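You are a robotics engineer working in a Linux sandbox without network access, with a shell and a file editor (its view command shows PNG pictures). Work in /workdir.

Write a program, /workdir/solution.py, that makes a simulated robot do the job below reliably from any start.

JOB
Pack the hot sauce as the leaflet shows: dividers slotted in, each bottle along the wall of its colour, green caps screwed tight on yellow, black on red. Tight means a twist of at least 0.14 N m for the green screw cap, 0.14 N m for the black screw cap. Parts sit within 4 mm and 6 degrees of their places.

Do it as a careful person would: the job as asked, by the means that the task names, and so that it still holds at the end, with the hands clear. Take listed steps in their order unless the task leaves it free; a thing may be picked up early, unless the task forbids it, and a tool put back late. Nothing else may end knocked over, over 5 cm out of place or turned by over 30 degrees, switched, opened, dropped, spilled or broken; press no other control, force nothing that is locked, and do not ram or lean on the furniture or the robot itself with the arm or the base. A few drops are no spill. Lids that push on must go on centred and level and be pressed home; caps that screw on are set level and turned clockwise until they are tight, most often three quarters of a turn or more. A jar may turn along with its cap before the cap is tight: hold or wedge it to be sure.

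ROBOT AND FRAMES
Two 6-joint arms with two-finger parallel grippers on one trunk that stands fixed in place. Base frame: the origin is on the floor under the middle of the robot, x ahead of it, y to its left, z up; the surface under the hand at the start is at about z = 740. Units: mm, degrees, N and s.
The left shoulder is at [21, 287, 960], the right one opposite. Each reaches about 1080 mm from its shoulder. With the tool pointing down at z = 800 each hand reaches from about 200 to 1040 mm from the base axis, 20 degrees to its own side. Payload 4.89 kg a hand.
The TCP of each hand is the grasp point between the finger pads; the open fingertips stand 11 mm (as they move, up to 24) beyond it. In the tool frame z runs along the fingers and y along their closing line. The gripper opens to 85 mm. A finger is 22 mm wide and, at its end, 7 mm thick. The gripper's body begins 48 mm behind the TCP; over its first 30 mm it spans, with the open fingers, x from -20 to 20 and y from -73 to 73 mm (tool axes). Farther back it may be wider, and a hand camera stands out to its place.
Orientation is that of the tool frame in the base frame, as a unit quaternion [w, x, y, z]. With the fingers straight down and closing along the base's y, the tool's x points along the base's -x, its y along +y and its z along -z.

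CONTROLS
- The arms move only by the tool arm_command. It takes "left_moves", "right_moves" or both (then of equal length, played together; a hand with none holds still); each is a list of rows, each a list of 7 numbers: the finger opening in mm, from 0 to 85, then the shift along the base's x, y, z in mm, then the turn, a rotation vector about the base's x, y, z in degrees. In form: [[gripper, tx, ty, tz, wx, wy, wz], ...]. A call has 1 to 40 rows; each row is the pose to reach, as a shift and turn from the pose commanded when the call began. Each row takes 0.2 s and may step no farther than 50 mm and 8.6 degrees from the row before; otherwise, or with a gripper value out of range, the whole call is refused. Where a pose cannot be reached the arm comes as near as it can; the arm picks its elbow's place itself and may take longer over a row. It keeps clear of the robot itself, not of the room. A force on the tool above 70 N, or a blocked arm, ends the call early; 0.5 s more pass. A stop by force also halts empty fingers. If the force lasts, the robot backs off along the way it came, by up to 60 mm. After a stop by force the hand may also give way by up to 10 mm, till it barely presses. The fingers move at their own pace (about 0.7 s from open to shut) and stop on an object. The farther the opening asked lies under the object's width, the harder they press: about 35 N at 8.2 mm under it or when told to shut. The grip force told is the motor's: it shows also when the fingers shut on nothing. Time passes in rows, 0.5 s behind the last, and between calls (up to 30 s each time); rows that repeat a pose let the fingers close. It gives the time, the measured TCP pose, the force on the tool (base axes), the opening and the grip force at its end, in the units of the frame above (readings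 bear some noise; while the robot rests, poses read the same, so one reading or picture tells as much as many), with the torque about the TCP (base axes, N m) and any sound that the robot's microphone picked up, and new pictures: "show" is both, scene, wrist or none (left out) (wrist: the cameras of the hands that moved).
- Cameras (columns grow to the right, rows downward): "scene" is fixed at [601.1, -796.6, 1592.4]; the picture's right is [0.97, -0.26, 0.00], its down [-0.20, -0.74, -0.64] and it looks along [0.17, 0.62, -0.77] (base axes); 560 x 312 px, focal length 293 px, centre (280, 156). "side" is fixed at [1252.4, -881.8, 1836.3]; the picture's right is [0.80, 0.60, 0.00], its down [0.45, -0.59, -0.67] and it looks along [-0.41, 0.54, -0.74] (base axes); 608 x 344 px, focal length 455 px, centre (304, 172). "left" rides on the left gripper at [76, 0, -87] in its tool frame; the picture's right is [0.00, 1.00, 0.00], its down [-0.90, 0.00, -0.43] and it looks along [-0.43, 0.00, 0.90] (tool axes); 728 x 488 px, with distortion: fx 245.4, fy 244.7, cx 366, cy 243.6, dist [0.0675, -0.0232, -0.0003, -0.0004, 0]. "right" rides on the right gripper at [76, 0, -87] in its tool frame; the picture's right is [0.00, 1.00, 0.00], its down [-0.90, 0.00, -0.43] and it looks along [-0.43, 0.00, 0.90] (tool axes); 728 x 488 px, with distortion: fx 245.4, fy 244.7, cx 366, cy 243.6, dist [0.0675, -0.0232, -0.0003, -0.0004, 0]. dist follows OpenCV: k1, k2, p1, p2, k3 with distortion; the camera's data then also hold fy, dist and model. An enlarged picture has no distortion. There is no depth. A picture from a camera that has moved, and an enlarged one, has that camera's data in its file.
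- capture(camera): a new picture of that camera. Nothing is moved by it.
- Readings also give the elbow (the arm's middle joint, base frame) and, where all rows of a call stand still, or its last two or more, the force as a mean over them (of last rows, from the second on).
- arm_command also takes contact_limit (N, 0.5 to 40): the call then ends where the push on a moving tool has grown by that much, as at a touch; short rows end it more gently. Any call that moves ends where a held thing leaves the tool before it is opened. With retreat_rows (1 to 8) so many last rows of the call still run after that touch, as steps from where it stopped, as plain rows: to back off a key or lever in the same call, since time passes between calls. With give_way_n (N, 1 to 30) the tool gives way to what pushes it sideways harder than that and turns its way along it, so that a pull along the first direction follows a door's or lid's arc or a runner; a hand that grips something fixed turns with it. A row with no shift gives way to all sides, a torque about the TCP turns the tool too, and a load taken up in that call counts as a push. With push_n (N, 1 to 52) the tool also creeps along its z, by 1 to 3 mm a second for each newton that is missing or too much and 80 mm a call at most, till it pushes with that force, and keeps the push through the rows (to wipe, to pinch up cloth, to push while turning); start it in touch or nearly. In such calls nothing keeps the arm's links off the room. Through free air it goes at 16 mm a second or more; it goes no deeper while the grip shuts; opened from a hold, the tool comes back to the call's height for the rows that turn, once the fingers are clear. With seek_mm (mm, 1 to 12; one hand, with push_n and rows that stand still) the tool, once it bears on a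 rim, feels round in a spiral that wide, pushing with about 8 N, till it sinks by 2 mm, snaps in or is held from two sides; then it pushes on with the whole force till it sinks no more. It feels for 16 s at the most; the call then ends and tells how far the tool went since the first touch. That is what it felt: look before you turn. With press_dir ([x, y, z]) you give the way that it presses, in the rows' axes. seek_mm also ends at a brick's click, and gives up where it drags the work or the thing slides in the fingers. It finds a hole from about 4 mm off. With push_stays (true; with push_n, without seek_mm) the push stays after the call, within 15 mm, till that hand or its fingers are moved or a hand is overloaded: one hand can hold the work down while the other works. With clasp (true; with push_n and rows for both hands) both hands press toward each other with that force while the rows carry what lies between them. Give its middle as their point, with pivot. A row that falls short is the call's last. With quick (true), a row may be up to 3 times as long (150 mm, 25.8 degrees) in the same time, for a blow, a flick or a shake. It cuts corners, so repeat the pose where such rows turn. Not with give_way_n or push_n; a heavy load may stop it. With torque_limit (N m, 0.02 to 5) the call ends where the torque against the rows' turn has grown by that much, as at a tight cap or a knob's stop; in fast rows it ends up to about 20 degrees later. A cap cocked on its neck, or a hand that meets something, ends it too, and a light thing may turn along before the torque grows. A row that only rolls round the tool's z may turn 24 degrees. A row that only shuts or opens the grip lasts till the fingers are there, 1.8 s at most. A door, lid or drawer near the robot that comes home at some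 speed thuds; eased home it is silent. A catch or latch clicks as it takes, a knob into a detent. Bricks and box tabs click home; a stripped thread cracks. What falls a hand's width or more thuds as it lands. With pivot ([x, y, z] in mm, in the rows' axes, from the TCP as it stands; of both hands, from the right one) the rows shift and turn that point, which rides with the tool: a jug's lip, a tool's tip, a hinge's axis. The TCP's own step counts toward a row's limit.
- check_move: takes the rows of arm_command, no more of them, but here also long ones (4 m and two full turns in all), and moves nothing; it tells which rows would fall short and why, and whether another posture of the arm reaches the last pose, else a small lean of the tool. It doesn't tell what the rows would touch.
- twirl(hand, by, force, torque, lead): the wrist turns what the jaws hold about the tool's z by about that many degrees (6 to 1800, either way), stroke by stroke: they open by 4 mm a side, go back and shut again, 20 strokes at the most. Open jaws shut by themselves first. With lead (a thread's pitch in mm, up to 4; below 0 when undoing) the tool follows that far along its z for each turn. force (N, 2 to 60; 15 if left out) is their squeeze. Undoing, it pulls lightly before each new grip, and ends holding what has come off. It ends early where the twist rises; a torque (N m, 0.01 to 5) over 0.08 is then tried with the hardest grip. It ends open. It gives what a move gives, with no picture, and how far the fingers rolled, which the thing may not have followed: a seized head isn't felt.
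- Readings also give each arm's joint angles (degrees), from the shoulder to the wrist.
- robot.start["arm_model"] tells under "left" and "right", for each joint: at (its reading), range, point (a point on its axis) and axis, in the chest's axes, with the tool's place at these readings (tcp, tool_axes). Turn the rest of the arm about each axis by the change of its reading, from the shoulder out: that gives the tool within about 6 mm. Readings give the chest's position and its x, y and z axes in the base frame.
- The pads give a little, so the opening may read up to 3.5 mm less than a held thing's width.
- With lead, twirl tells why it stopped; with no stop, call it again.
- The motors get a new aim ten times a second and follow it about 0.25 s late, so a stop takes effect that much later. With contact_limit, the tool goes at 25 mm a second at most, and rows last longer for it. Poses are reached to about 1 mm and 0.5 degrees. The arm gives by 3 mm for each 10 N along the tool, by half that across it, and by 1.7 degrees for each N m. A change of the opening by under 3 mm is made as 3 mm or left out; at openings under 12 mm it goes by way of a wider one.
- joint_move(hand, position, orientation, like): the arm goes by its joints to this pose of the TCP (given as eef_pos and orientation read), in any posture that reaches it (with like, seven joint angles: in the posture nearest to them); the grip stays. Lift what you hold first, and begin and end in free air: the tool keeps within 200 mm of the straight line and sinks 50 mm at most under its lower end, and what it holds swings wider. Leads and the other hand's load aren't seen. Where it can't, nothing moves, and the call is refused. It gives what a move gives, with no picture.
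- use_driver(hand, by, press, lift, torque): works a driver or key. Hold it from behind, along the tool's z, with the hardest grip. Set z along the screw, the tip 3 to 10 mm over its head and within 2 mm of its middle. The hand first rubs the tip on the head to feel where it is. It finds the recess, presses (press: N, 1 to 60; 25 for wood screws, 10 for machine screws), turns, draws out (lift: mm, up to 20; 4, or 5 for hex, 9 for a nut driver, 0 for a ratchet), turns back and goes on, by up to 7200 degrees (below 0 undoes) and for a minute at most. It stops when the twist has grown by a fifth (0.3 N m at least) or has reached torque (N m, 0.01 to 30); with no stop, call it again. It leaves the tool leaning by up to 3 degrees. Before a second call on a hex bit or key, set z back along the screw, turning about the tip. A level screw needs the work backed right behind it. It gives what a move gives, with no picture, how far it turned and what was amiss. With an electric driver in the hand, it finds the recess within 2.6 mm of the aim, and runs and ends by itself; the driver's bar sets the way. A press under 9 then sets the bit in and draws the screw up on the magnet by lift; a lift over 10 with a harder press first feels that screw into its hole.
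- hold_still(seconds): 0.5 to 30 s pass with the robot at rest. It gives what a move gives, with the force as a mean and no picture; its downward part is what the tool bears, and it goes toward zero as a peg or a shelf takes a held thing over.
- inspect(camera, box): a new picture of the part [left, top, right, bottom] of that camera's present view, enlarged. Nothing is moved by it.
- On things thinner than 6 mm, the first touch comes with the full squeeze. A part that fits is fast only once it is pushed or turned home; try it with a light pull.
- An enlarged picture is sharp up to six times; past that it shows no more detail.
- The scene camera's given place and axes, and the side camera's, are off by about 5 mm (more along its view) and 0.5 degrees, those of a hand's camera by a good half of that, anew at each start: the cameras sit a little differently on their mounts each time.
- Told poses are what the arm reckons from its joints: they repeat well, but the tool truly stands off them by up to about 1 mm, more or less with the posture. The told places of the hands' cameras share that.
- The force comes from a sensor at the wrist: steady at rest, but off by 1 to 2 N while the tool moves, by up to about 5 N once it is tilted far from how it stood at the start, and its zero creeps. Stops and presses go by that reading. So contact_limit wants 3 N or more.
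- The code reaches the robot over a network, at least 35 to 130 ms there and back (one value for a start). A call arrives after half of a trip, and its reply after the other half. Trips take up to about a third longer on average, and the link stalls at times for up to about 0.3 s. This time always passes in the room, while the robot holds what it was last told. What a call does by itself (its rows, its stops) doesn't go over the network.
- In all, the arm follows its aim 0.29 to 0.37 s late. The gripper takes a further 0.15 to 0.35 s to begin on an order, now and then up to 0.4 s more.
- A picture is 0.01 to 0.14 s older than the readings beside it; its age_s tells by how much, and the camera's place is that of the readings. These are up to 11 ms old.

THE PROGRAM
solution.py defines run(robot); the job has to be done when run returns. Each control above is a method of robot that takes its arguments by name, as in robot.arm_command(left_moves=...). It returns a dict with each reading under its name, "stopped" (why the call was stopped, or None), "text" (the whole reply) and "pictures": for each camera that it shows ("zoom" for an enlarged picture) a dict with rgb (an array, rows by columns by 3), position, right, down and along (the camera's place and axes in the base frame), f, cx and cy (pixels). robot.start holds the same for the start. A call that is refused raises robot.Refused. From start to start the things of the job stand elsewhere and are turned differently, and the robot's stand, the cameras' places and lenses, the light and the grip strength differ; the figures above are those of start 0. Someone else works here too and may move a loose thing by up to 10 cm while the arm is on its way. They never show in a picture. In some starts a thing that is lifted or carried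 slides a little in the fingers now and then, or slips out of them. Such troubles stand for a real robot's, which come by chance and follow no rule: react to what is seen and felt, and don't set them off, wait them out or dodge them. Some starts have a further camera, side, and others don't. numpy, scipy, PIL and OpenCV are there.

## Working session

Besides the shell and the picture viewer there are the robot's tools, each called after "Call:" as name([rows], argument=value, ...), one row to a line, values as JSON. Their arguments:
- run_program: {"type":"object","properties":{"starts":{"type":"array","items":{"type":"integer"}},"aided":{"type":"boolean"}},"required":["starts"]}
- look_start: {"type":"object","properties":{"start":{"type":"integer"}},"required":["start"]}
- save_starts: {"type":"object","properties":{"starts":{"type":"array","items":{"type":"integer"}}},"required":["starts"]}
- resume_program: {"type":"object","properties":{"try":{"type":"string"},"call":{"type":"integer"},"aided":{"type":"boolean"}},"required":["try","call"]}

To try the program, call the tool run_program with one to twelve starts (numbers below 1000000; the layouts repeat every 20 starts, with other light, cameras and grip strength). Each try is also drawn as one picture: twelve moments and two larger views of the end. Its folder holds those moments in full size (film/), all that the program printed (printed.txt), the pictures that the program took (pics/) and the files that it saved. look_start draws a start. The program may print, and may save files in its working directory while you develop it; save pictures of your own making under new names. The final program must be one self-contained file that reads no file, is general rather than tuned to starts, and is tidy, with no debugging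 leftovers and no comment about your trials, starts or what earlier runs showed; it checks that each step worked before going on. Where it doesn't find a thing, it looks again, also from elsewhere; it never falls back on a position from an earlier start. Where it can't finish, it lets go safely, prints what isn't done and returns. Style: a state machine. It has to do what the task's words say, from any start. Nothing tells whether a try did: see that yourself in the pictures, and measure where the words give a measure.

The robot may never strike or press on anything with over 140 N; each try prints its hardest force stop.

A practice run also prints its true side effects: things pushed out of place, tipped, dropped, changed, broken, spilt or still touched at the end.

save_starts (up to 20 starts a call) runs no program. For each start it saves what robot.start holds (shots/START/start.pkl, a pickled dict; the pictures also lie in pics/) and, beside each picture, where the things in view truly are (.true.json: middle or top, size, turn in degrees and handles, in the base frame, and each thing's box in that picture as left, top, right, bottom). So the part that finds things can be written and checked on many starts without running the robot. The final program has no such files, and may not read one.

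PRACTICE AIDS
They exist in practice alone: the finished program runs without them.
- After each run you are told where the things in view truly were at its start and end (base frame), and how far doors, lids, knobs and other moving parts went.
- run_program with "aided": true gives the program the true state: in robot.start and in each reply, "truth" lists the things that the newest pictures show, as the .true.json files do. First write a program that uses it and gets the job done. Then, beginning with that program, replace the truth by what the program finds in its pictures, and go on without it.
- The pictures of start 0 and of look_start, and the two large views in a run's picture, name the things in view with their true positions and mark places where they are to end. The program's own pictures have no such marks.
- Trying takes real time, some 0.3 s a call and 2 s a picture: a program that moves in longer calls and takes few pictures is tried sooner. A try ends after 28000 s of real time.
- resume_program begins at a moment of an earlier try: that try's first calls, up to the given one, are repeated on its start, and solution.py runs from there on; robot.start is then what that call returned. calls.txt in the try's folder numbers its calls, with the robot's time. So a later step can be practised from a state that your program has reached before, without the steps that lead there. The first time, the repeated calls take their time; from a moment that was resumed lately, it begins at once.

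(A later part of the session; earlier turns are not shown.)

```bash
cd /workdir && cat src/d_move.py
```

```text
# ---------------------------------------------------------------- moving

class Trouble(Exception):
    """A step has not gone as it should."""


class Arm:
    """One arm with its gripper and its camera. aim is the pose last commanded."""

    def __init__(self, robot, name):
        self.robot, self.name, self.reading = robot, name, robot.start
        self.side = 1 if name == "left" else -1
        self.base = np.array([60.0, 420.0 * self.side, 960.0])
        self.aim, self.grip, self.loaded = self.pose, 85.0, False
        self.camera = Camera()
        self.finder = View(robot.start["pictures"][name], self.camera, self.grip)
        self.mounting = self.pose.inverse() * self.finder.told

    def read(self, key):
        return np.array(self.reading[f"{self.name}_{key}"], float)

    @property
    def pose(self):
        return Pose(self.read("eef_pos"), Rotation.from_quat(np.roll(self.read("orientation"), -1)).as_matrix())

    def wrist(self, place, along):
        """The wrist's middle, the direction of the link that leads to it, and the elbow's axis."""
        middle = place - 242 * along
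        offset = np.degrees(np.arcsin(min(134 / apart(middle, self.base), 1)))
        axis = yawed(heading(middle - self.base) + self.side * offset)[:, 1]
        return middle, unit(np.cross(along, axis)), axis

    def roll(self, tool):
        """The angle of the last joint, counterclockwise as seen from behind the tool."""
        link = self.wrist(tool.place, tool.axes[:, 2])[1]
        return heading(-link @ tool.axes)

    def rolled(self, place, along, roll):
        link = self.wrist(place, along)[1]
        x = turn(-along * roll) @ -link
        return Pose(place, np.c_[x, np.cross(along, x), along])

    def margin(self, tool):
        """How far a pose lies within the arm's reach."""
        middle, link, axis = self.wrist(tool.place, tool.axes[:, 2])
        if abs(axis @ tool.axes[:, 2]) > 0.93:
            return -1.0
        span = np.linalg.norm(np.cross(middle - 100 * link - self.base, axis))
        return min(812 - span, span - 170, tool.place[0] - 290, middle[0] - 230)

    def within_reach(self, tool):
        roll, inward = self.roll(tool), unit(at_height(self.base - tool.place, 0))
        for back in range(0, 300, 5):
            nearer = self.rolled(tool.place + back * inward, tool.axes[:, 2], roll)
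            if self.margin(nearer) >= 0:
                return nearer
        return tool

    def line(self, start, goal, step):
        """Evenly spaced poses that lead to the goal without winding the last joint past its end."""
        first, last = self.roll(start), self.roll(goal)
        a, b = start.axes[:, 2], goal.axes[:, 2]
        swing = unit(np.cross(a, b)) * angle_between(a, b)
        count = max(int(np.ceil(np.linalg.norm(goal.place - start.place) / step)), 1)
        while True:
            poses = [self.rolled(start.place + (goal.place - start.place) * t, turn(swing * t) @ a,
                                 first + (last - first) * t) for t in np.linspace(0, 1, count + 1)]
            widest = max(np.linalg.norm(turn_vector(q.axes @ p.axes.T)) for p, q in zip(poses, poses[1:]))
            if widest < 8 and abs(last - first) < 90 * count:
                return poses[1:]
            count = max(int(count * widest / 7.5), count + 1)

    def send(self, rows, **options):
        """Plays rows of shift and turn; tells whether the limit that was asked for ended them."""
        moves = [[float(value) for value in (self.grip, *row)] for row in rows]
        self.reading = self.robot.arm_command(**{f"{self.name}_moves": moves}, **options)
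        stopped, short = self.reading["stopped"], "out of reach" in self.reading["text"]
        self.aim = self.pose if stopped or short else self.aim.moved(rows[-1][:3], rows[-1][3:])
        if self.loaded and (self.read("opening") < 1 or "left the tool" in (stopped or "")):
            self.loaded = False
            raise Trouble("the part slipped out of the fingers")
        if short or (stopped and "asked" not in stopped):
            raise Trouble(f"the {self.name} arm was held up")
        return bool(stopped)

    def rows_to(self, poses):
        return [[*(pose.place - self.aim.place), *turn_vector(pose.axes @ self.aim.axes.T)] for pose in poses]

    def move(self, *goals, step=None, **options):
        """Goes through the goals in straight lines; tells whether a touch ended the move."""
        poses = [self.aim]
        for goal in goals:
            poses += self.line(poses[-1], goal, step or (25 if self.loaded else 40))
        poses = poses[1:] + poses[-1:]
        for k in range(0, len(poses), 20):
            if self.send(self.rows_to(poses[k:k + 20]), **options):
                return True
        if np.linalg.norm(self.pose.place - self.aim.place) > 1.6:
            self.aim = self.pose
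        return False

    def press(self, goal):
        """Aims at a pose that contact keeps the tool from reaching."""
        self.send(self.rows_to(self.line(self.aim, goal, 4) + [goal]))

    def rise(self, by):
        self.move(self.within_reach(self.aim.moved(UP * by)))

    def feel_down(self, goal, force):
        return self.move(goal, step=4, contact_limit=force)

    def set_grip(self, opening):
        if opening != self.grip:
            self.grip, self.loaded = opening, False
            self.send([np.zeros(6)])

    def look(self, points=None):
        """A picture of the camera; with points, an enlarged one of the part that shows them."""
        if points is None:
            picture = self.robot.capture(camera=self.name)["pictures"][self.name]
        else:
            self.finder.told = self.pose * self.mounting
            pixels, size = self.finder.pixels(points), self.finder.size
            low = np.clip(pixels.min(0) - 6, 0, size - 30)
            high = np.clip(pixels.max(0) + 6, low + 30, size)
            box = [int(value) for value in (*low, *high)]
            picture = self.robot.inspect(camera=self.name, box=box)["pictures"]["zoom"]
        return View(picture, self.camera, self.grip or float(self.read("opening")) + 10)


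def skin(size):
    """Points on the faces of a box."""
    points = lattice(*[np.linspace(-s / 2, s / 2, int(s / 6) + 2) for s in size])
    return points[(np.abs(points) > np.divide(size, 2) - 0.01).any(1)]


CARTON_SKIN = np.array([p for p in skin(CARTON) if (np.abs(p[:2]) > CARTON[:2] / 2 - 0.01).any()])
RACK_SKIN = skin(RACK)
BOTTLE_SKIN = rings(*[(np.interp(z, (15, 33, 48), (22.5, 19.5, 12)), z) for z in range(-70, 71, 7)], count=18)


class Thing:
    """A divider, bottle or cap; its sort is its size or its colour."""

    def __init__(self, kind, sort, pose):
        self.kind, self.sort, self.pose = kind, sort, pose
        self.shape = {"bottle": BOTTLE_SHAPE, "cap": CAP_SHAPE}.get(kind, DIVIDER_SHAPE.get(sort))
        self.size = np.ptp(self.shape, axis=0)
        self.skin = {"bottle": BOTTLE_SKIN, "cap": CAP_SHAPE}.get(kind, skin(self.size))

    def __str__(self):
        return f"{self.sort} {self.kind}"

    @property
    def hull(self):
        return self.pose(self.shape)

    @property
    def upright(self):
        return self.pose.tilt < 8

    def distance(self, local):
        """How far points, given in the thing's own frame, lie outside it."""
        radius = self.size[1] / 2
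        beyond = np.maximum(np.abs(local) - self.size / 2 + (radius, radius, 0), 0)
        return np.hypot(np.maximum(np.hypot(*beyond.T[:2]) - radius, 0), beyond[:, 2])


def above(tool, lift):
    """The tool's pose raised as steeply as can be without a shift along the closing line."""
    return tool.moved(lift * unit(UP - tool.axes[2, 1] * tool.axes[:, 1]))


class Clearance:
    """How near the hand, its wrist and what it holds come to the table and to obstacles."""

    def __init__(self, arm, obstacles, opening, load=None, hold=None):
        self.arm, self.obstacles, self.load, self.hold = arm, obstacles, load, hold
        half = opening / 2
        # Each box of the hand: x from, x to, half width, z from, z to.
        boxes = np.array([(-11, 11, half + 8, 0, FINGERTIP), (-13, 13, half + 20, -20, 0),
                          (-20, 20, min(73, half + 42), -48, -20), (-20, 20, 73, -78, -48),
                          (-42, 42, 42, -240, -78), (42, 100, 45, -112, -72)])
        self.middles = np.c_[boxes[:, :2].mean(1), np.zeros(len(boxes)), boxes[:, 3:].mean(1)]
        self.halves = np.c_[np.ptp(boxes[:, :2], axis=1) / 2, boxes[:, 2], np.ptp(boxes[:, 3:], axis=1) / 2]
        self.tips, self.body = np.split(np.vstack([m + corners(2 * h) for m, h in zip(self.middles, self.halves)]), [8])

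    def __call__(self, tool):
        middle, link, axis = self.arm.wrist(tool.place, tool.axes[:, 2])
        joints = np.array([middle, middle - 100 * link, middle - 100 * link + self.arm.side * 134 * axis])
        gaps = [tool(self.body)[:, 2].min() - TABLE, joints[:, 2].min() - 62 - TABLE]
        gaps.append(cdist(joints, self.obstacles).min() - 62)
        near = self.obstacles[cdist([tool.place], self.obstacles)[0] < 260]
        if len(near):
            beyond = np.abs(tool.local(near)[:, None] - self.middles) - self.halves
            gaps.append(np.linalg.norm(np.maximum(beyond, 0), axis=2).min())
        if self.load:
            held = tool * self.hold
            gaps.append(held(self.load.shape)[:, 2].min() - TABLE)
            if len(near):
                gaps.append(self.load.distance(held.local(near)).min())
        return min(gaps)

    def route(self, start, goal):
        """The shortest way up, across or round, and down that keeps clear of everything."""
        arm = self.arm
        ends = [(end.place, self(end) - 1) for end in (start, goal)]
        lowest, least_margin = max(start.place[2], goal.place[2]), min(arm.margin(start) - 1, 0)
        bends = [goal] + [end.moved(radius * yawed(angle)[:, 0]) for end in (start, goal)
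                          for radius in (70, 150) for angle in range(0, 360, 30)]
        options = sorted(product(range(0, 300, 15), bends), key=lambda option: 2 * option[0] + sum(
            apart(option[1].place, end.place) for end in (start, goal)))

        def fits(pose, gap):
            needed = min(gap, *[least + apart(pose.place, place) / 4 for place, least in ends])
            return arm.margin(pose) >= least_margin and self(pose) >= needed

        @cache
        def raised(pose, rise):
            return arm.within_reach(pose.at(lowest + rise))

        @cache
        def clear(a, b, gap):
            return all(fits(pose, gap) for pose in [b] + arm.line(a, b, 15))

        for gap, (rise, bend) in product((15, 8) if self.load else (30, 15, 8), options):
            way = [start, raised(start, rise), raised(bend, rise), raised(goal, rise), goal]
            if all(clear(way[k], way[k + 1], gap) for k in (0, 3, 2, 1)):
                return [pose for last, pose in zip(way, way[1:])
                        if not np.allclose(pose(np.eye(3)), last(np.eye(3)), atol=1e-3)] or [goal]
        raise Trouble("there is no clear way for the hand")

    def effort(self, tool, lift):
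        """How awkward it is to come down to this pose from above; infinite if it cannot be done."""
        tilt = angle_between(tool.axes[:, 2], -UP)
        if tilt > 62 or tool(self.tips)[:, 2].min() < TABLE - 2.5:
            return np.inf
        margin = min(self.arm.margin(tool), self.arm.margin(above(tool, lift)))
        roll = abs(self.arm.roll(tool))
        if margin < 0 or roll > 165 or (gap := min(self(tool), self(above(tool, lift / 2)))) < 3:
            return np.inf
        return (4 * max(15 - gap, 0) + 0.3 * max(30 - margin, 0) + tilt + 100 * abs(tool.axes[2, 1])
                + roll / 30 + apart(tool.place, self.arm.base) / 50)
```

```bash
cd /workdir && sed -n 1,300p src/e_job.py
```

```text
# ---------------------------------------------------------------- the job

SURVEY_HEIGHT = 1130.0
TIGHT = 0.2
LAST_ROLL = 160.0
CUE = {"green": GREEN, "black": DARK}


class Seat:
    """The place of one part, in the carton's frame."""

    def __init__(self, kind, sort, x, y, yaw=0):
        height = {"divider": DIVIDER_HEIGHT / 2, "bottle": BOTTLE_HEIGHT / 2, "cap": BOTTLE_HEIGHT - 5}[kind]
        self.kind, self.sort, self.filled = kind, sort, False
        self.local = Pose((x, y, CARTON_FLOOR - CARTON[2] / 2 + height), yawed(yaw))

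    def __str__(self):
        return f"{self.sort} {self.kind}"


def leaflet():
    """The seats in the order in which the leaflet fills them."""
    cells = [(colour, k * CELL, side * CELL / 2) for colour, side in (("red", 1), ("yellow", -1)) for k in (-1, 0, 1)]
    return ([Seat("divider", "long", 0, 0)] + [Seat("divider", "short", k * CELL / 2, 0, 90) for k in (-1, 1)]
            + [Seat("bottle", colour, x, y) for colour, x, y in cells]
            + [Seat("cap", CAP_FOR[colour], x, y) for colour, x, y in cells])


class Grip:
    """A way to hold a thing: at a height on its axis, the tool leaning about the closing line.

    back is how far the TCP stays behind that point; width is the opening that the thing leaves.
    """

    def __init__(self, height, lean, back, opening, width):
        self.hold = (Pose(UP * height, turn((0, lean, 0))) * Pose(UP * back, DOWN)).inverse()
        self.lean, self.opening, self.width = lean, opening, width


def grips_for(thing):
    if thing.kind == "divider":
        return [Grip(22, lean, 14, 22, 2.8) for lean in (0, 15, -15)]
    if thing.kind == "bottle" and thing.upright:
        return [Grip(62, lean, 15.7, 45, 21.8) for lean in (0, 12, -12, 24, -24)]
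    if thing.kind == "bottle":
        return [Grip(-10, lean, 13, 60, 44.5) for lean in (60, -60, -45, 90, -90, 120, -120)]
    if thing.upright:
        leans = ((0, 18), (15, 20.3), (30, 23))
    else:
        leans = ((150, 23), (135, 25)) if thing.pose.tilt > 135 else ((50, 21), (60, 22), (90, 16))
    return [Grip(0, lean, back, 45, 29.4) for angle, back in leans for lean in {angle, -angle}]


def spins(thing):
    """The turns about its own axis that leave a thing as it is."""
    return [Pose((0, 0, 0), yawed(angle)) for angle in range(0, 360, 180 if thing.kind == "divider" else 15)]


class Transfer:
    """How one thing is taken and where it is brought: to a seat, or to a goal on the table."""

    def __init__(self, thing, arm, grip, pick_spin, seat, goal, goal_spin):
        self.thing, self.arm, self.grip, self.pick_spin = thing, arm, grip, pick_spin
        self.seat, self.goal, self.goal_spin = seat, goal, goal_spin
        self.hold = grip.hold

    @property
    def pick(self):
        return self.thing.pose * self.pick_spin * self.hold.inverse()

    @property
    def hover(self):
        return above(self.pick, hover_lift(self.thing, self.pick))

    def tool_for(self, goal):
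        return goal * self.goal_spin * self.hold.inverse()


def hover_lift(thing, tool):
    """How far above a grasp the fingertips are well clear of the thing."""
    return thing.hull[:, 2].max() - tool(lattice((-11, 11), [0], [FINGERTIP]))[:, 2].min() + 14


def entry_height(thing, seat):
    """How far above its goal a thing is brought before it is lowered."""
    return 25 if seat is None else 50 if thing.kind == "cap" else CARTON[2] - CARTON_FLOOR + 14


class Job:
    """The state machine: each state does one step and returns the next state."""

    def __init__(self, robot):
        self.robot = robot
        self.arms = [Arm(robot, name) for name in HANDS]
        self.seats = leaflet()
        self.table = self.carton = self.board = self.rack = self.transfer = self.chart = None
        self.things, self.doubts = [], []
        self.troubles = self.searches = 0
        self.problem = None

    def run(self):
        state = self.get_bearings
        while state:
            try:
                state = state()
            except (Trouble, self.robot.Refused) as trouble:
                self.problem = trouble
                state = None if state == self.finish else self.finish if state == self.give_up else self.recover

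    # ------------------------------------------------------------ the room as it is known

    def packed(self):
        return [Thing(seat.kind, seat.sort, self.carton * seat.local) for seat in self.seats if seat.filled]

    def obstacles(self, without=None, carton=True):
        clouds = [thing.pose(thing.skin) for thing in self.things if thing is not without]
        clouds.append(self.rack(RACK_SKIN) if self.rack else [(0, 0, 0)])
        if self.board is not None:
            clouds.append(self.board[::3])
        if carton and self.carton:
            clouds += [self.carton(CARTON_SKIN)] + [thing.pose(thing.skin) for thing in self.packed()]
        return np.vstack(clouds)

    def bottle_hulls(self):
        return [thing.hull for thing in self.things + self.packed() if thing.kind == "bottle"]

    def travel(self, arm, goal):
        for other in self.arms:
            if other is not arm and not other.loaded:
                self.park(other)
        self.go(arm, goal)

    def go(self, arm, goal):
        load = (self.transfer.thing, self.transfer.hold) if arm.loaded else ()
        clearance = Clearance(arm, self.obstacles(), max(arm.grip, arm.read("opening")), *load)
        arm.move(*clearance.route(arm.aim, goal))

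    def park(self, arm):
        rest = Pose((430, 440 * arm.side, 1080), DOWN)
        if np.linalg.norm(arm.aim.place - rest.place) > 20:
            self.go(arm, rest)

    def look_from(self, arm, tool, points=None):
        """A picture from this pose, or from as little above it as leaves the hand room."""
        clearance = Clearance(arm, self.obstacles(), arm.grip)
        for rise in range(0, 300, 20):
            pose = arm.within_reach(tool.moved(UP * rise))
            if clearance(pose) > 20:
                break
        self.travel(arm, pose)
        return arm.look(points)

    def look_around(self, place, width):
        """Enlarged pictures of a place from four sides."""
        arm, views = min(self.arms, key=lambda arm: apart(arm.base, place)), []
        for yaw in (45, 135, 225, 315):
            axes = yawed(wrap(yaw + 90, 180)) @ DOWN
            tool = Pose(place + 170 * (UP + yawed(yaw)[:, 0]), axes) * Pose((-60, 0, 0))
            views.append(self.look_from(arm, tool, place + corners((width, width, 40))))
        return views

    def overview(self):
        """Pictures of the whole table; each fruitless search shifts the viewpoints."""
        shift = ((0, 0), (-60, 90), (70, -70), (-110, -110))[self.searches % 4]
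        views = []
        for arm in self.arms:
            arm.set_grip(85.0)
            outer, inner = (330, 100) if arm.side > 0 else (-380, -140)
            for x, y, lean in ((520, outer, 0), (520, inner, 0), (780, inner, -12), (780, outer, -12)):
                tool = Pose((x + shift[0], y + shift[1], SURVEY_HEIGHT), turn((0, lean, 0)) @ DOWN)
                views.append(self.look_from(arm, tool))
        return views

    def look_at_carton(self, arm, hiders=()):
        """Follows the carton, which is loose, by its rim."""
        view = arm.look(self.carton(corners(CARTON + (14, 14, 0))[1::2]))
        pose, share = fit([view], CARTON_SHAPE, self.carton, WARM, (5, 5, 0, 0, 0, 3), (6, 3, 1.5),
                          self.bottle_hulls() + list(hiders))
        if share < 0.45:
            raise Trouble("the carton is not where it was")
        self.carton = pose
        return view

    def measure(self, arm, thing):
        """The thing's exact pose, from close by; None if it is not there."""
        if thing.kind == "bottle" and thing.upright:
            mouth = thing.pose * Pose(UP * BOTTLE_HEIGHT / 2)
            return find_mouth([arm.look(mouth(corners((70, 70, 1))))], thing.pose, 12)
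        if thing.kind == "bottle":
            hiders = [other.hull for other in self.things if other is not thing]
            pose, share = fit([arm.look()], BOTTLE_BODY, thing.pose, WARM, (6, 6, 0, 0, 0, 4), (8, 4, 2), hiders)
        elif thing.kind == "cap":
            view = arm.look(Pose(thing.pose.place)(corners((64, 64, 20))))
            pose, share = fit([view], CAP_SHAPE, thing.pose, CUE[thing.sort], (6, 6, 0, 0, 0, 0), (7, 3, 1.5))
        else:
            pose, share = fit([arm.look()], top_edge(thing.sort), thing.pose, PALE, (3, 3, 0, 0, 0, 1), (5, 2, 1))
        return pose if share > 0.6 else None

    # ------------------------------------------------------------ finding the parts

    def get_bearings(self):
        """Finds the carton and the leaflet, and learns how each camera sits on its hand."""
        for arm in self.arms:
            arm.move(arm.aim.at(SURVEY_HEIGHT))
        views = self.overview()
        for arm in self.arms:
            learn_tint(arm.camera, [view for view in views if view.camera is arm.camera])
        self.board, carton = find_board(views), find_carton(views)
        if carton is None:
            self.searches += 1
            raise Trouble("the carton is not to be seen")
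        self.carton = carton
        self.take_stock(views)
        for arm in reversed(self.arms):
            own = [view for view in views if view.camera is arm.camera]
            for roll, height in ((-140, 960), (-50, 990), (50, 960), (140, 990)):
                tool = arm.rolled(at_height(carton.place, height), -UP, roll)
                own.append(self.look_from(arm, tool * Pose((-48, 0, 0)), carton(corners(CARTON + (24, 24, 0))[1::2])))
            self.carton, share = fit(own, CARTON_SHAPE, self.carton, WARM, (10, 10, 0.3, 1, 1, 5), (10, 6, 3, 1.5),
                                     self.bottle_hulls(), [arm.camera])
            self.carton = Pose(self.carton.place, yawed(self.carton.yaw))
            if share < 0.4:
                self.carton = None
                raise Trouble("the carton's rim is not to be made out")
        self.take_stock(views)
        return self.find_dividers

    def survey(self):
        views = self.overview()
        carton, share = fit(views, CARTON_SHAPE, self.carton, WARM, (5, 5, 0, 0, 0, 3), (8, 4, 2), self.bottle_hulls())
        self.carton = carton if share > 0.4 else find_carton(views) or self.carton
        self.take_stock(views)
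        return self.find_dividers

    def take_stock(self, views):
        """Lists the loose bottles and caps that the views show."""
        hiders = [self.carton(CARTON_SHAPE)] + [thing.hull for thing in self.packed() if thing.kind == "bottle"]
        self.chart, self.things = Chart(views, hiders=hiders), []
        self.table = find_table(self.chart)
        self.rack = self.rack or next((rack for rack in find_racks(self.chart) if self.is_vacant(rack.place)), None)
        for colour in CAP_FOR:
            for start in find_standing_bottles(self.chart, colour):
                pose, share = fit(views, BOTTLE_BODY, start, WARM, (10, 10, 0, 0, 0, 0), (14, 8, 4), hiders)
                if share > 0.4:
                    self.note(Thing("bottle", colour, pose))
        for colour, ground in product(CAP_FOR, (TABLE, TABLE + RACK[2])):
            if self.lacks("bottle", colour):
                for start in find_lying_bottles(self.chart, colour, ground):
                    pose, share = fit(views, BOTTLE_BODY, start, WARM, (10, 10, 3, 3, 3, 10), (14, 8, 4), hiders)
                    if share > 0.5 and self.lacks("bottle", colour):
                        self.note(Thing("bottle", colour, pose.at(max(pose.place[2], TABLE + BOTTLE_RADIUS))))
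        for colour, cue in CUE.items():
            for score, place in find_caps(self.chart, colour):
                start = Pose(at_height(place, TABLE + CAP_HEIGHT / 2))
                pose, share = fit(views, CAP_SHAPE, start, cue, (8, 8, 0, 0, 0, 0), (8, 4, 3), hiders)
                if score > 0.3 if colour == "green" else share > 0.66:
                    self.note(Thing("cap", colour, pose))

    def lacks(self, kind, sort):
        """Whether fewer such things are known for sure than there are empty seats for them."""
        name = f"{sort} {kind}"
        known = sum(str(thing) == name and not self.doubted(thing) for thing in self.things)
        return known < sum(str(seat) == name and not seat.filled for seat in self.seats)

    def doubted(self, thing):
        return sum(apart(thing.pose.place, place) < 15 for place in self.doubts)

    def note(self, thing):
        """Adds a thing that has been seen, unless it would share its room with another."""
        core = thing.pose(thing.shape / 2)
        if self.is_vacant(thing.pose.place) and all(other.distance(other.pose.local(core)).all() for other in self.things):
            self.things.append(thing)

    def is_vacant(self, place):
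        """Whether this place is on the table, clear of the carton and the leaflet."""
        on_table = cv2.pointPolygonTest(self.table, (float(place[0]), float(place[1])), True) > -15
        on_carton = (np.abs(self.carton.local(place))[:2] < CARTON[:2] / 2).all()
        on_board = self.board is not None and cdist([place[:2]], self.board[:, :2]).min() < 5
        return on_table and not (on_carton or on_board)

    def find_dividers(self):
        """Looks closely at the rack, from three places."""
        if self.rack and any(seat.kind == "divider" and not seat.filled for seat in self.seats):
            place = self.rack.place
            arm, views = min(self.arms, key=lambda arm: apart(arm.base, place)), []
            for yaw, shift in ((0, (-70, 0, 0)), (-90 * arm.side, (-50, -40 * arm.side, 0)), (0, (-10, 0, 0))):
                tool = Pose(at_height(place, 950), yawed(yaw) @ DOWN) * Pose(shift)
                views.append(self.look_from(arm, tool, self.rack(corners(RACK + (50, 50, 100))[1::2])))
            for size, pose in find_standing_dividers(views, place, [self.carton(CARTON_SHAPE)]):
                self.note(Thing("divider", size, pose))
        return self.choose

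    # ------------------------------------------------------------ taking a part

    def choose(self):
        """Picks the part for the leaflet's next step, and a hand and grip for it."""
        seats = [seat for seat in self.seats if not seat.filled]
        if not seats:
```

```bash
cd /workdir && sed -n 300,600p src/e_job.py
```

```text
        if not seats:
            return self.finish
        seats = [seat for seat in seats if str(seat) == str(seats[0])]
        things = [thing for thing in self.things if str(thing) == str(seats[0])]
        things.sort(key=lambda thing: (self.doubted(thing), apart(thing.pose.place, self.carton.place)))
        for thing in things:
            seats.sort(key=lambda seat: -apart(self.carton(seat.local.place), thing.pose.place))
            self.transfer = next(filter(None, self.ways(thing, seats)), None)
            if self.transfer:
                return self.approach
        self.searches += 1
        raise Trouble(f"no {seats[0]} is within reach")

    def ways(self, thing, seats):
        """Transfers by preference: to a seat, else upright onto the table, else onto its side."""
        for seat in seats if thing.upright else ():
            yield self.plan(thing, seat, [self.carton * seat.local])
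        if thing.kind != "divider":
            spots = self.free_spots(thing, seats)
            yield self.plan(thing, None, [Pose(spot + UP * thing.size[2] / 2) for spot in spots])
            if not thing.upright:
                yield self.plan(thing, None, [lying(spot + UP * thing.size[0] / 2, yaw)
                                              for spot in spots for yaw in range(0, 360, 45)])

    def free_spots(self, thing, seats):
        """Places on bare table, near the thing, that an arm reaches as well as one of the seats."""
        bare = self.chart.layer(TABLE, lambda rgb: has_colour(rgb, "grey") & (np.abs(rgb.mean(-1) - 1) < 0.45))[0]
        grid = self.chart.points(TABLE)[::8, ::8][self.chart.disc(bare, 70)[::8, ::8] > 0.9]
        grid, spots = grid[cdist(grid[:, :2], self.obstacles(thing)[:, :2]).min(1) > 70], []
        arms = [arm for arm in self.arms
                if any(arm.margin(Pose(at_height(self.carton(seat.local.place), 950), DOWN)) > 0 for seat in seats)]
        for spot in sorted(grid, key=lambda spot: apart(spot, thing.pose.place)):
            if (len(spots) < 12 and all(apart(spot, other) > 70 for other in spots)
                    and any(arm.margin(Pose(at_height(spot, 1000), DOWN)) > 20 for arm in arms)):
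                spots.append(spot)
        return spots

    def plan(self, thing, seat, goals):
        """The least awkward transfer of the thing to one of the goals; None if there is none."""
        around_thing, around_goal = self.obstacles(thing), self.obstacles(thing, carton=not seat)
        best, least, entry = None, np.inf, entry_height(thing, seat)
        for grip, arm in product(grips_for(thing), self.arms):
            if seat and thing.kind == "cap" and grip.lean:
                continue
            tool, clearance = grip.hold.inverse(), Clearance(arm, around_thing, grip.opening)
            picks = [(thing.pose * spin * tool, spin) for spin in spins(thing)]
            pick_effort, pick_spin = min(((clearance.effort(pick, hover_lift(thing, pick)), spin)
                                          for pick, spin in picks), key=itemgetter(0))
            if pick_effort >= least:
                continue
            clearance = Clearance(arm, around_goal, grip.opening)
            effort, goal, goal_spin = min(
                ((pick_effort + clearance.effort(goal * spin * tool, entry) + apart(goal.place, thing.pose.place) / 10,
                  goal, spin) for goal, spin in product(goals, spins(thing))),
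                key=itemgetter(0), default=(np.inf, None, None))
            if effort < least:
                transfer = Transfer(thing, arm, grip, pick_spin, seat, goal, goal_spin)
                with suppress(Trouble):
                    Clearance(arm, around_thing, grip.width, thing, grip.hold).route(
                        transfer.hover, transfer.tool_for(goal).moved(UP * entry))
                    best, least = transfer, effort
        return best

    def approach(self):
        """Hovers over the part and checks that it is still there."""
        transfer = self.transfer
        arm, thing = transfer.arm, transfer.thing
        arm.set_grip(transfer.grip.opening)
        self.travel(arm, transfer.hover)
        pose = self.measure(arm, thing)
        if pose is None:
            self.doubts.append(thing.pose.place)
            raise Trouble(f"the {thing} is not where it was")
        moved, thing.pose = apart(pose.place, thing.pose.place) > 5, pose
        return self.choose if moved else self.take

    def take(self):
        transfer = self.transfer
        arm, thing, pick, hover = transfer.arm, transfer.thing, transfer.pick, transfer.hover
        arm.move(hover)
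        if arm.feel_down(pick, 6) and arm.pose.place[2] > pick.place[2] + 2:
            self.doubts.append(thing.pose.place)
            raise Trouble(f"something is in the way of the {thing}")
        arm.set_grip(0.0)
        if abs(arm.read("opening") - transfer.grip.width) > 1.2 + 0.04 * transfer.grip.width:
            arm.set_grip(transfer.grip.opening)
            self.doubts.append(thing.pose.place)
            raise Trouble(f"the fingers did not shut on the {thing}")
        offset = arm.pose.local(thing.pose.place) - transfer.hold.place
        transfer.hold = transfer.hold.moved(offset * (1, 0, 1))
        arm.loaded = True
        self.things.remove(thing)
        arm.move(hover)
        if not transfer.seat:
            return self.set_down
        return self.set_on if thing.kind == "cap" else self.insert

    def look_in_hand(self):
        """Measures how the part sits in the fingers, in case it has slid."""
        transfer = self.transfer
        arm, thing = transfer.arm, transfer.thing
        shape, cue = (CAP_SHAPE, CUE[thing.sort]) if thing.kind == "cap" else (FOIL_SHAPE, COOL)
        held = arm.pose * transfer.hold
        view = arm.look(held(shape.mean(0) + corners((46, 46, 16))))
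        pose, share = fit([view], shape, held, cue, (3, 3, 3, 0, 0, 0), (4, 2, 1))
        if share > 0.6:
            transfer.hold = transfer.hold.moved((arm.pose.local(pose.place) - transfer.hold.place) * (1, 0, 1))

    # ------------------------------------------------------------ placing it

    def let_go(self, way):
        """Opens the fingers and draws them back along their own line."""
        arm, grip = self.transfer.arm, self.transfer.grip
        arm.set_grip(grip.width + 14)
        arm.move(arm.within_reach(arm.aim * Pose(-UP * way)))

    def set_down(self):
        """Puts the part on the table, from where it is taken anew."""
        transfer = self.transfer
        arm, thing, tool = transfer.arm, transfer.thing, transfer.tool_for(transfer.goal)
        self.travel(arm, tool.moved(UP * entry_height(thing, None)))
        if not arm.feel_down(tool.moved(-UP * 8), 4) or arm.pose.place[2] > tool.place[2] + 12:
            raise Trouble(f"the {thing} does not come to rest on the table")
        thing.pose = transfer.goal
        self.let_go(60)
        self.things.append(thing)
        return self.choose

    def insert(self):
        """Lowers a divider or a bottle into the carton, feeling for the way in."""
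        transfer = self.transfer
        arm, thing, seat = transfer.arm, transfer.thing, transfer.seat
        rim = CARTON[2] - CARTON_FLOOR
        self.travel(arm, transfer.tool_for(self.carton * seat.local).moved(UP * entry_height(thing, seat)))
        if thing.kind == "bottle":
            self.look_in_hand()
        self.look_at_carton(arm, [(arm.pose * transfer.hold)(thing.shape)])
        # The fingers that hold a short divider stop just above the long one; it drops the rest of the way.
        left_to_go = 22.5 if thing.sort == "short" else 0
        for radius, angle in [(0, 0)] + [(1.4, a) for a in range(0, 360, 90)] + [(2.6, a) for a in range(0, 360, 45)]:
            goal = self.carton * seat.local * Pose(yawed(angle)[:, 0] * radius)
            tool = transfer.tool_for(goal)
            arm.move(tool.at(arm.aim.place[2]), tool.moved(UP * (rim + 7)))
            arm.feel_down(tool.moved(UP * (left_to_go or -6)), 8)
            if arm.pose.place[2] < tool.place[2] + left_to_go + 8:
                self.let_go(60)
                return self.check_seat
            arm.move(arm.aim.at(tool.place[2] + rim + 7))
        raise Trouble(f"the {thing} does not go into its place")

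    def check_seat(self):
        """Makes sure that the part is where it belongs: by touch for a divider, else by sight."""
        arm, thing, seat = self.transfer.arm, self.transfer.thing, self.transfer.seat
        thing.pose = self.carton * seat.local
        if thing.kind == "divider":
            top = Pose(thing.pose(UP * (DIVIDER_HEIGHT / 2 + FINGERTIP)), arm.aim.axes)
            arm.set_grip(0.0)
            arm.move(top.moved(UP * 24))
            seat.filled = arm.feel_down(top.moved(-UP * 6), 6) and arm.pose.place[2] < top.place[2] + 3
            arm.rise(40)
        elif thing.kind == "bottle":
            pose = self.measure(arm, thing)
            seat.filled = pose is not None and apart(pose.place, thing.pose.place) < 8
        else:
            top = thing.pose(rings(*[(radius, CAP_HEIGHT / 2) for radius in (7, 9, 11)]))
            rgb, seen = arm.look(thing.pose(corners((64, 64, 20)))).colours(top)
            seat.filled = (has_colour(rgb, "green" if thing.sort == "green" else "grey") & seen).mean() > 0.7
        if not seat.filled:
            raise Trouble(f"the {thing} is not in its place")
        return self.choose

    def set_on(self):
        """Sets the cap level on its bottle's neck, with the wrist wound back as far as it goes."""
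        transfer = self.transfer
        arm, home = transfer.arm, self.carton(transfer.seat.local.place)
        beside = arm.rolled(home + UP * 68, -UP, LAST_ROLL) * Pose((-14, 0, 0))
        self.travel(arm, arm.within_reach(arm.rolled(beside.place, -UP, LAST_ROLL)))
        self.look_in_hand()
        expected = Pose(home - UP * (BOTTLE_HEIGHT / 2 - 5))
        view = arm.look(home + corners((64, 64, 10)))
        bottle = find_mouth([view], expected, 14, [(arm.pose * transfer.hold)(CAP_SHAPE)])
        if bottle is None or apart(bottle.place, home) > 16:
            raise Trouble("the bottle's mouth is not where it was")
        for radius, angle in [(0, 0)] + [(1.8, a) for a in range(0, 360, 60)]:
            place = at_height(bottle.place, home[2]) + yawed(angle)[:, 0] * radius
            axes = arm.rolled(place, -UP, LAST_ROLL).axes
            tool = Pose(place - axes @ transfer.hold.place, axes)
            arm.move(tool.at(arm.aim.place[2]), tool.moved(UP * 20))
            if arm.feel_down(tool.moved(-UP * 3), 5) and arm.pose.place[2] < tool.place[2] + 9:
                return self.screw
            arm.move(arm.aim.at(tool.place[2] + 20))
        raise Trouble("the cap does not sit on the neck")

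    def twist(self, angle, step, **options):
        """Turns the tool clockwise about its own axis; tells whether the torque ended the turn."""
        arm = self.transfer.arm
        count = int(min(angle, arm.roll(arm.aim) + LAST_ROLL + 2) / step)
        return arm.send([(0, 0, 0, *arm.aim.axes[:, 2] * step * k) for k in range(1, count + 1)], **options)

    def regrip(self, cap, roll):
        """Lets go of the cap, winds the wrist back and takes the cap again at this place."""
        arm, grip = self.transfer.arm, self.transfer.grip
        arm.set_grip(42.0)
        arm.rise(25)
        tool = arm.rolled(cap + UP * grip.hold.place[2], -UP, roll)
        arm.move(tool.at(arm.aim.place[2]))
        blocked = arm.feel_down(tool, 6)
        arm.set_grip(0.0)
        if blocked or abs(arm.read("opening") - grip.width) > 1.7:
            raise Trouble("the fingers did not shut on the cap")

    def screw(self):
        """Runs the cap down its thread."""
        arm, seat = self.transfer.arm, self.transfer.seat
        arm.loaded = False
        cap = at_height(arm.pose(self.transfer.hold.place), self.carton(seat.local.place)[2])
        self.twist(320, 20, push_n=10, torque_limit=0.12)
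        self.regrip(cap, LAST_ROLL)
        self.twist(200, 20, push_n=10, torque_limit=0.08)
        return self.tighten

    def tighten(self):
        """Presses the bottle down and leans it into its cell, so that it cannot turn along, and twists."""
        arm, seat = self.transfer.arm, self.transfer.seat
        inward = -np.sign(seat.local.place[:2] + 0.1)
        depth = min(9, 0.3 * arm.read("grasp_force"))
        for attempt, way in enumerate(((1, 0), (0, 1), (1, 1), (-1, 0), (0, 1), (1, 1))):
            cap = self.carton(seat.local.place)
            if attempt:
                self.regrip(cap, 60)
            lean = self.carton.axes @ unit(np.append(inward * way, 0))
            upright = Pose(at_height(cap, arm.pose.place[2]), arm.aim.axes)
            arm.press(upright.moved(12 * lean - depth * UP, 7 * np.cross(UP, lean)))
            tight = self.twist(130, 5, torque_limit=TIGHT - 0.006 * attempt)
            arm.move(arm.rolled(upright.place, -UP, arm.roll(arm.aim)), step=5)
            self.let_go(50)
            self.look_at_carton(arm)
            if tight:
                return self.check_seat
        raise Trouble("the cap does not get tight")

    # ------------------------------------------------------------ trouble, and the end

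    def recover(self):
        """Frees the hands and looks at everything afresh."""
        self.troubles += 1
        print("Trouble:", self.problem)
        if self.troubles > 12:
            return self.give_up
        with suppress(Trouble):
            self.free_hands()
        return self.survey if self.carton else self.get_bearings

    def free_hands(self):
        for arm in self.arms:
            if arm.loaded:
                arm.rise(30)
                self.go(arm, self.transfer.pick.moved(UP * 30))
                arm.feel_down(self.transfer.pick, 5)
            if arm.grip == 0:
                arm.set_grip(float(arm.read("opening")) + 14)
            if arm.aim.place[2] < 1000:
                arm.rise(60)

    def give_up(self):
        self.free_hands()
        return self.finish

    def finish(self):
        undone = [str(seat) for seat in self.seats if not seat.filled]
        print(f"Not done: {', '.join(undone)} ({self.problem})." if undone else "The hot sauce is packed.")
        for arm in self.arms:
            self.park(arm)


def run(robot):
    Job(robot).run()
```

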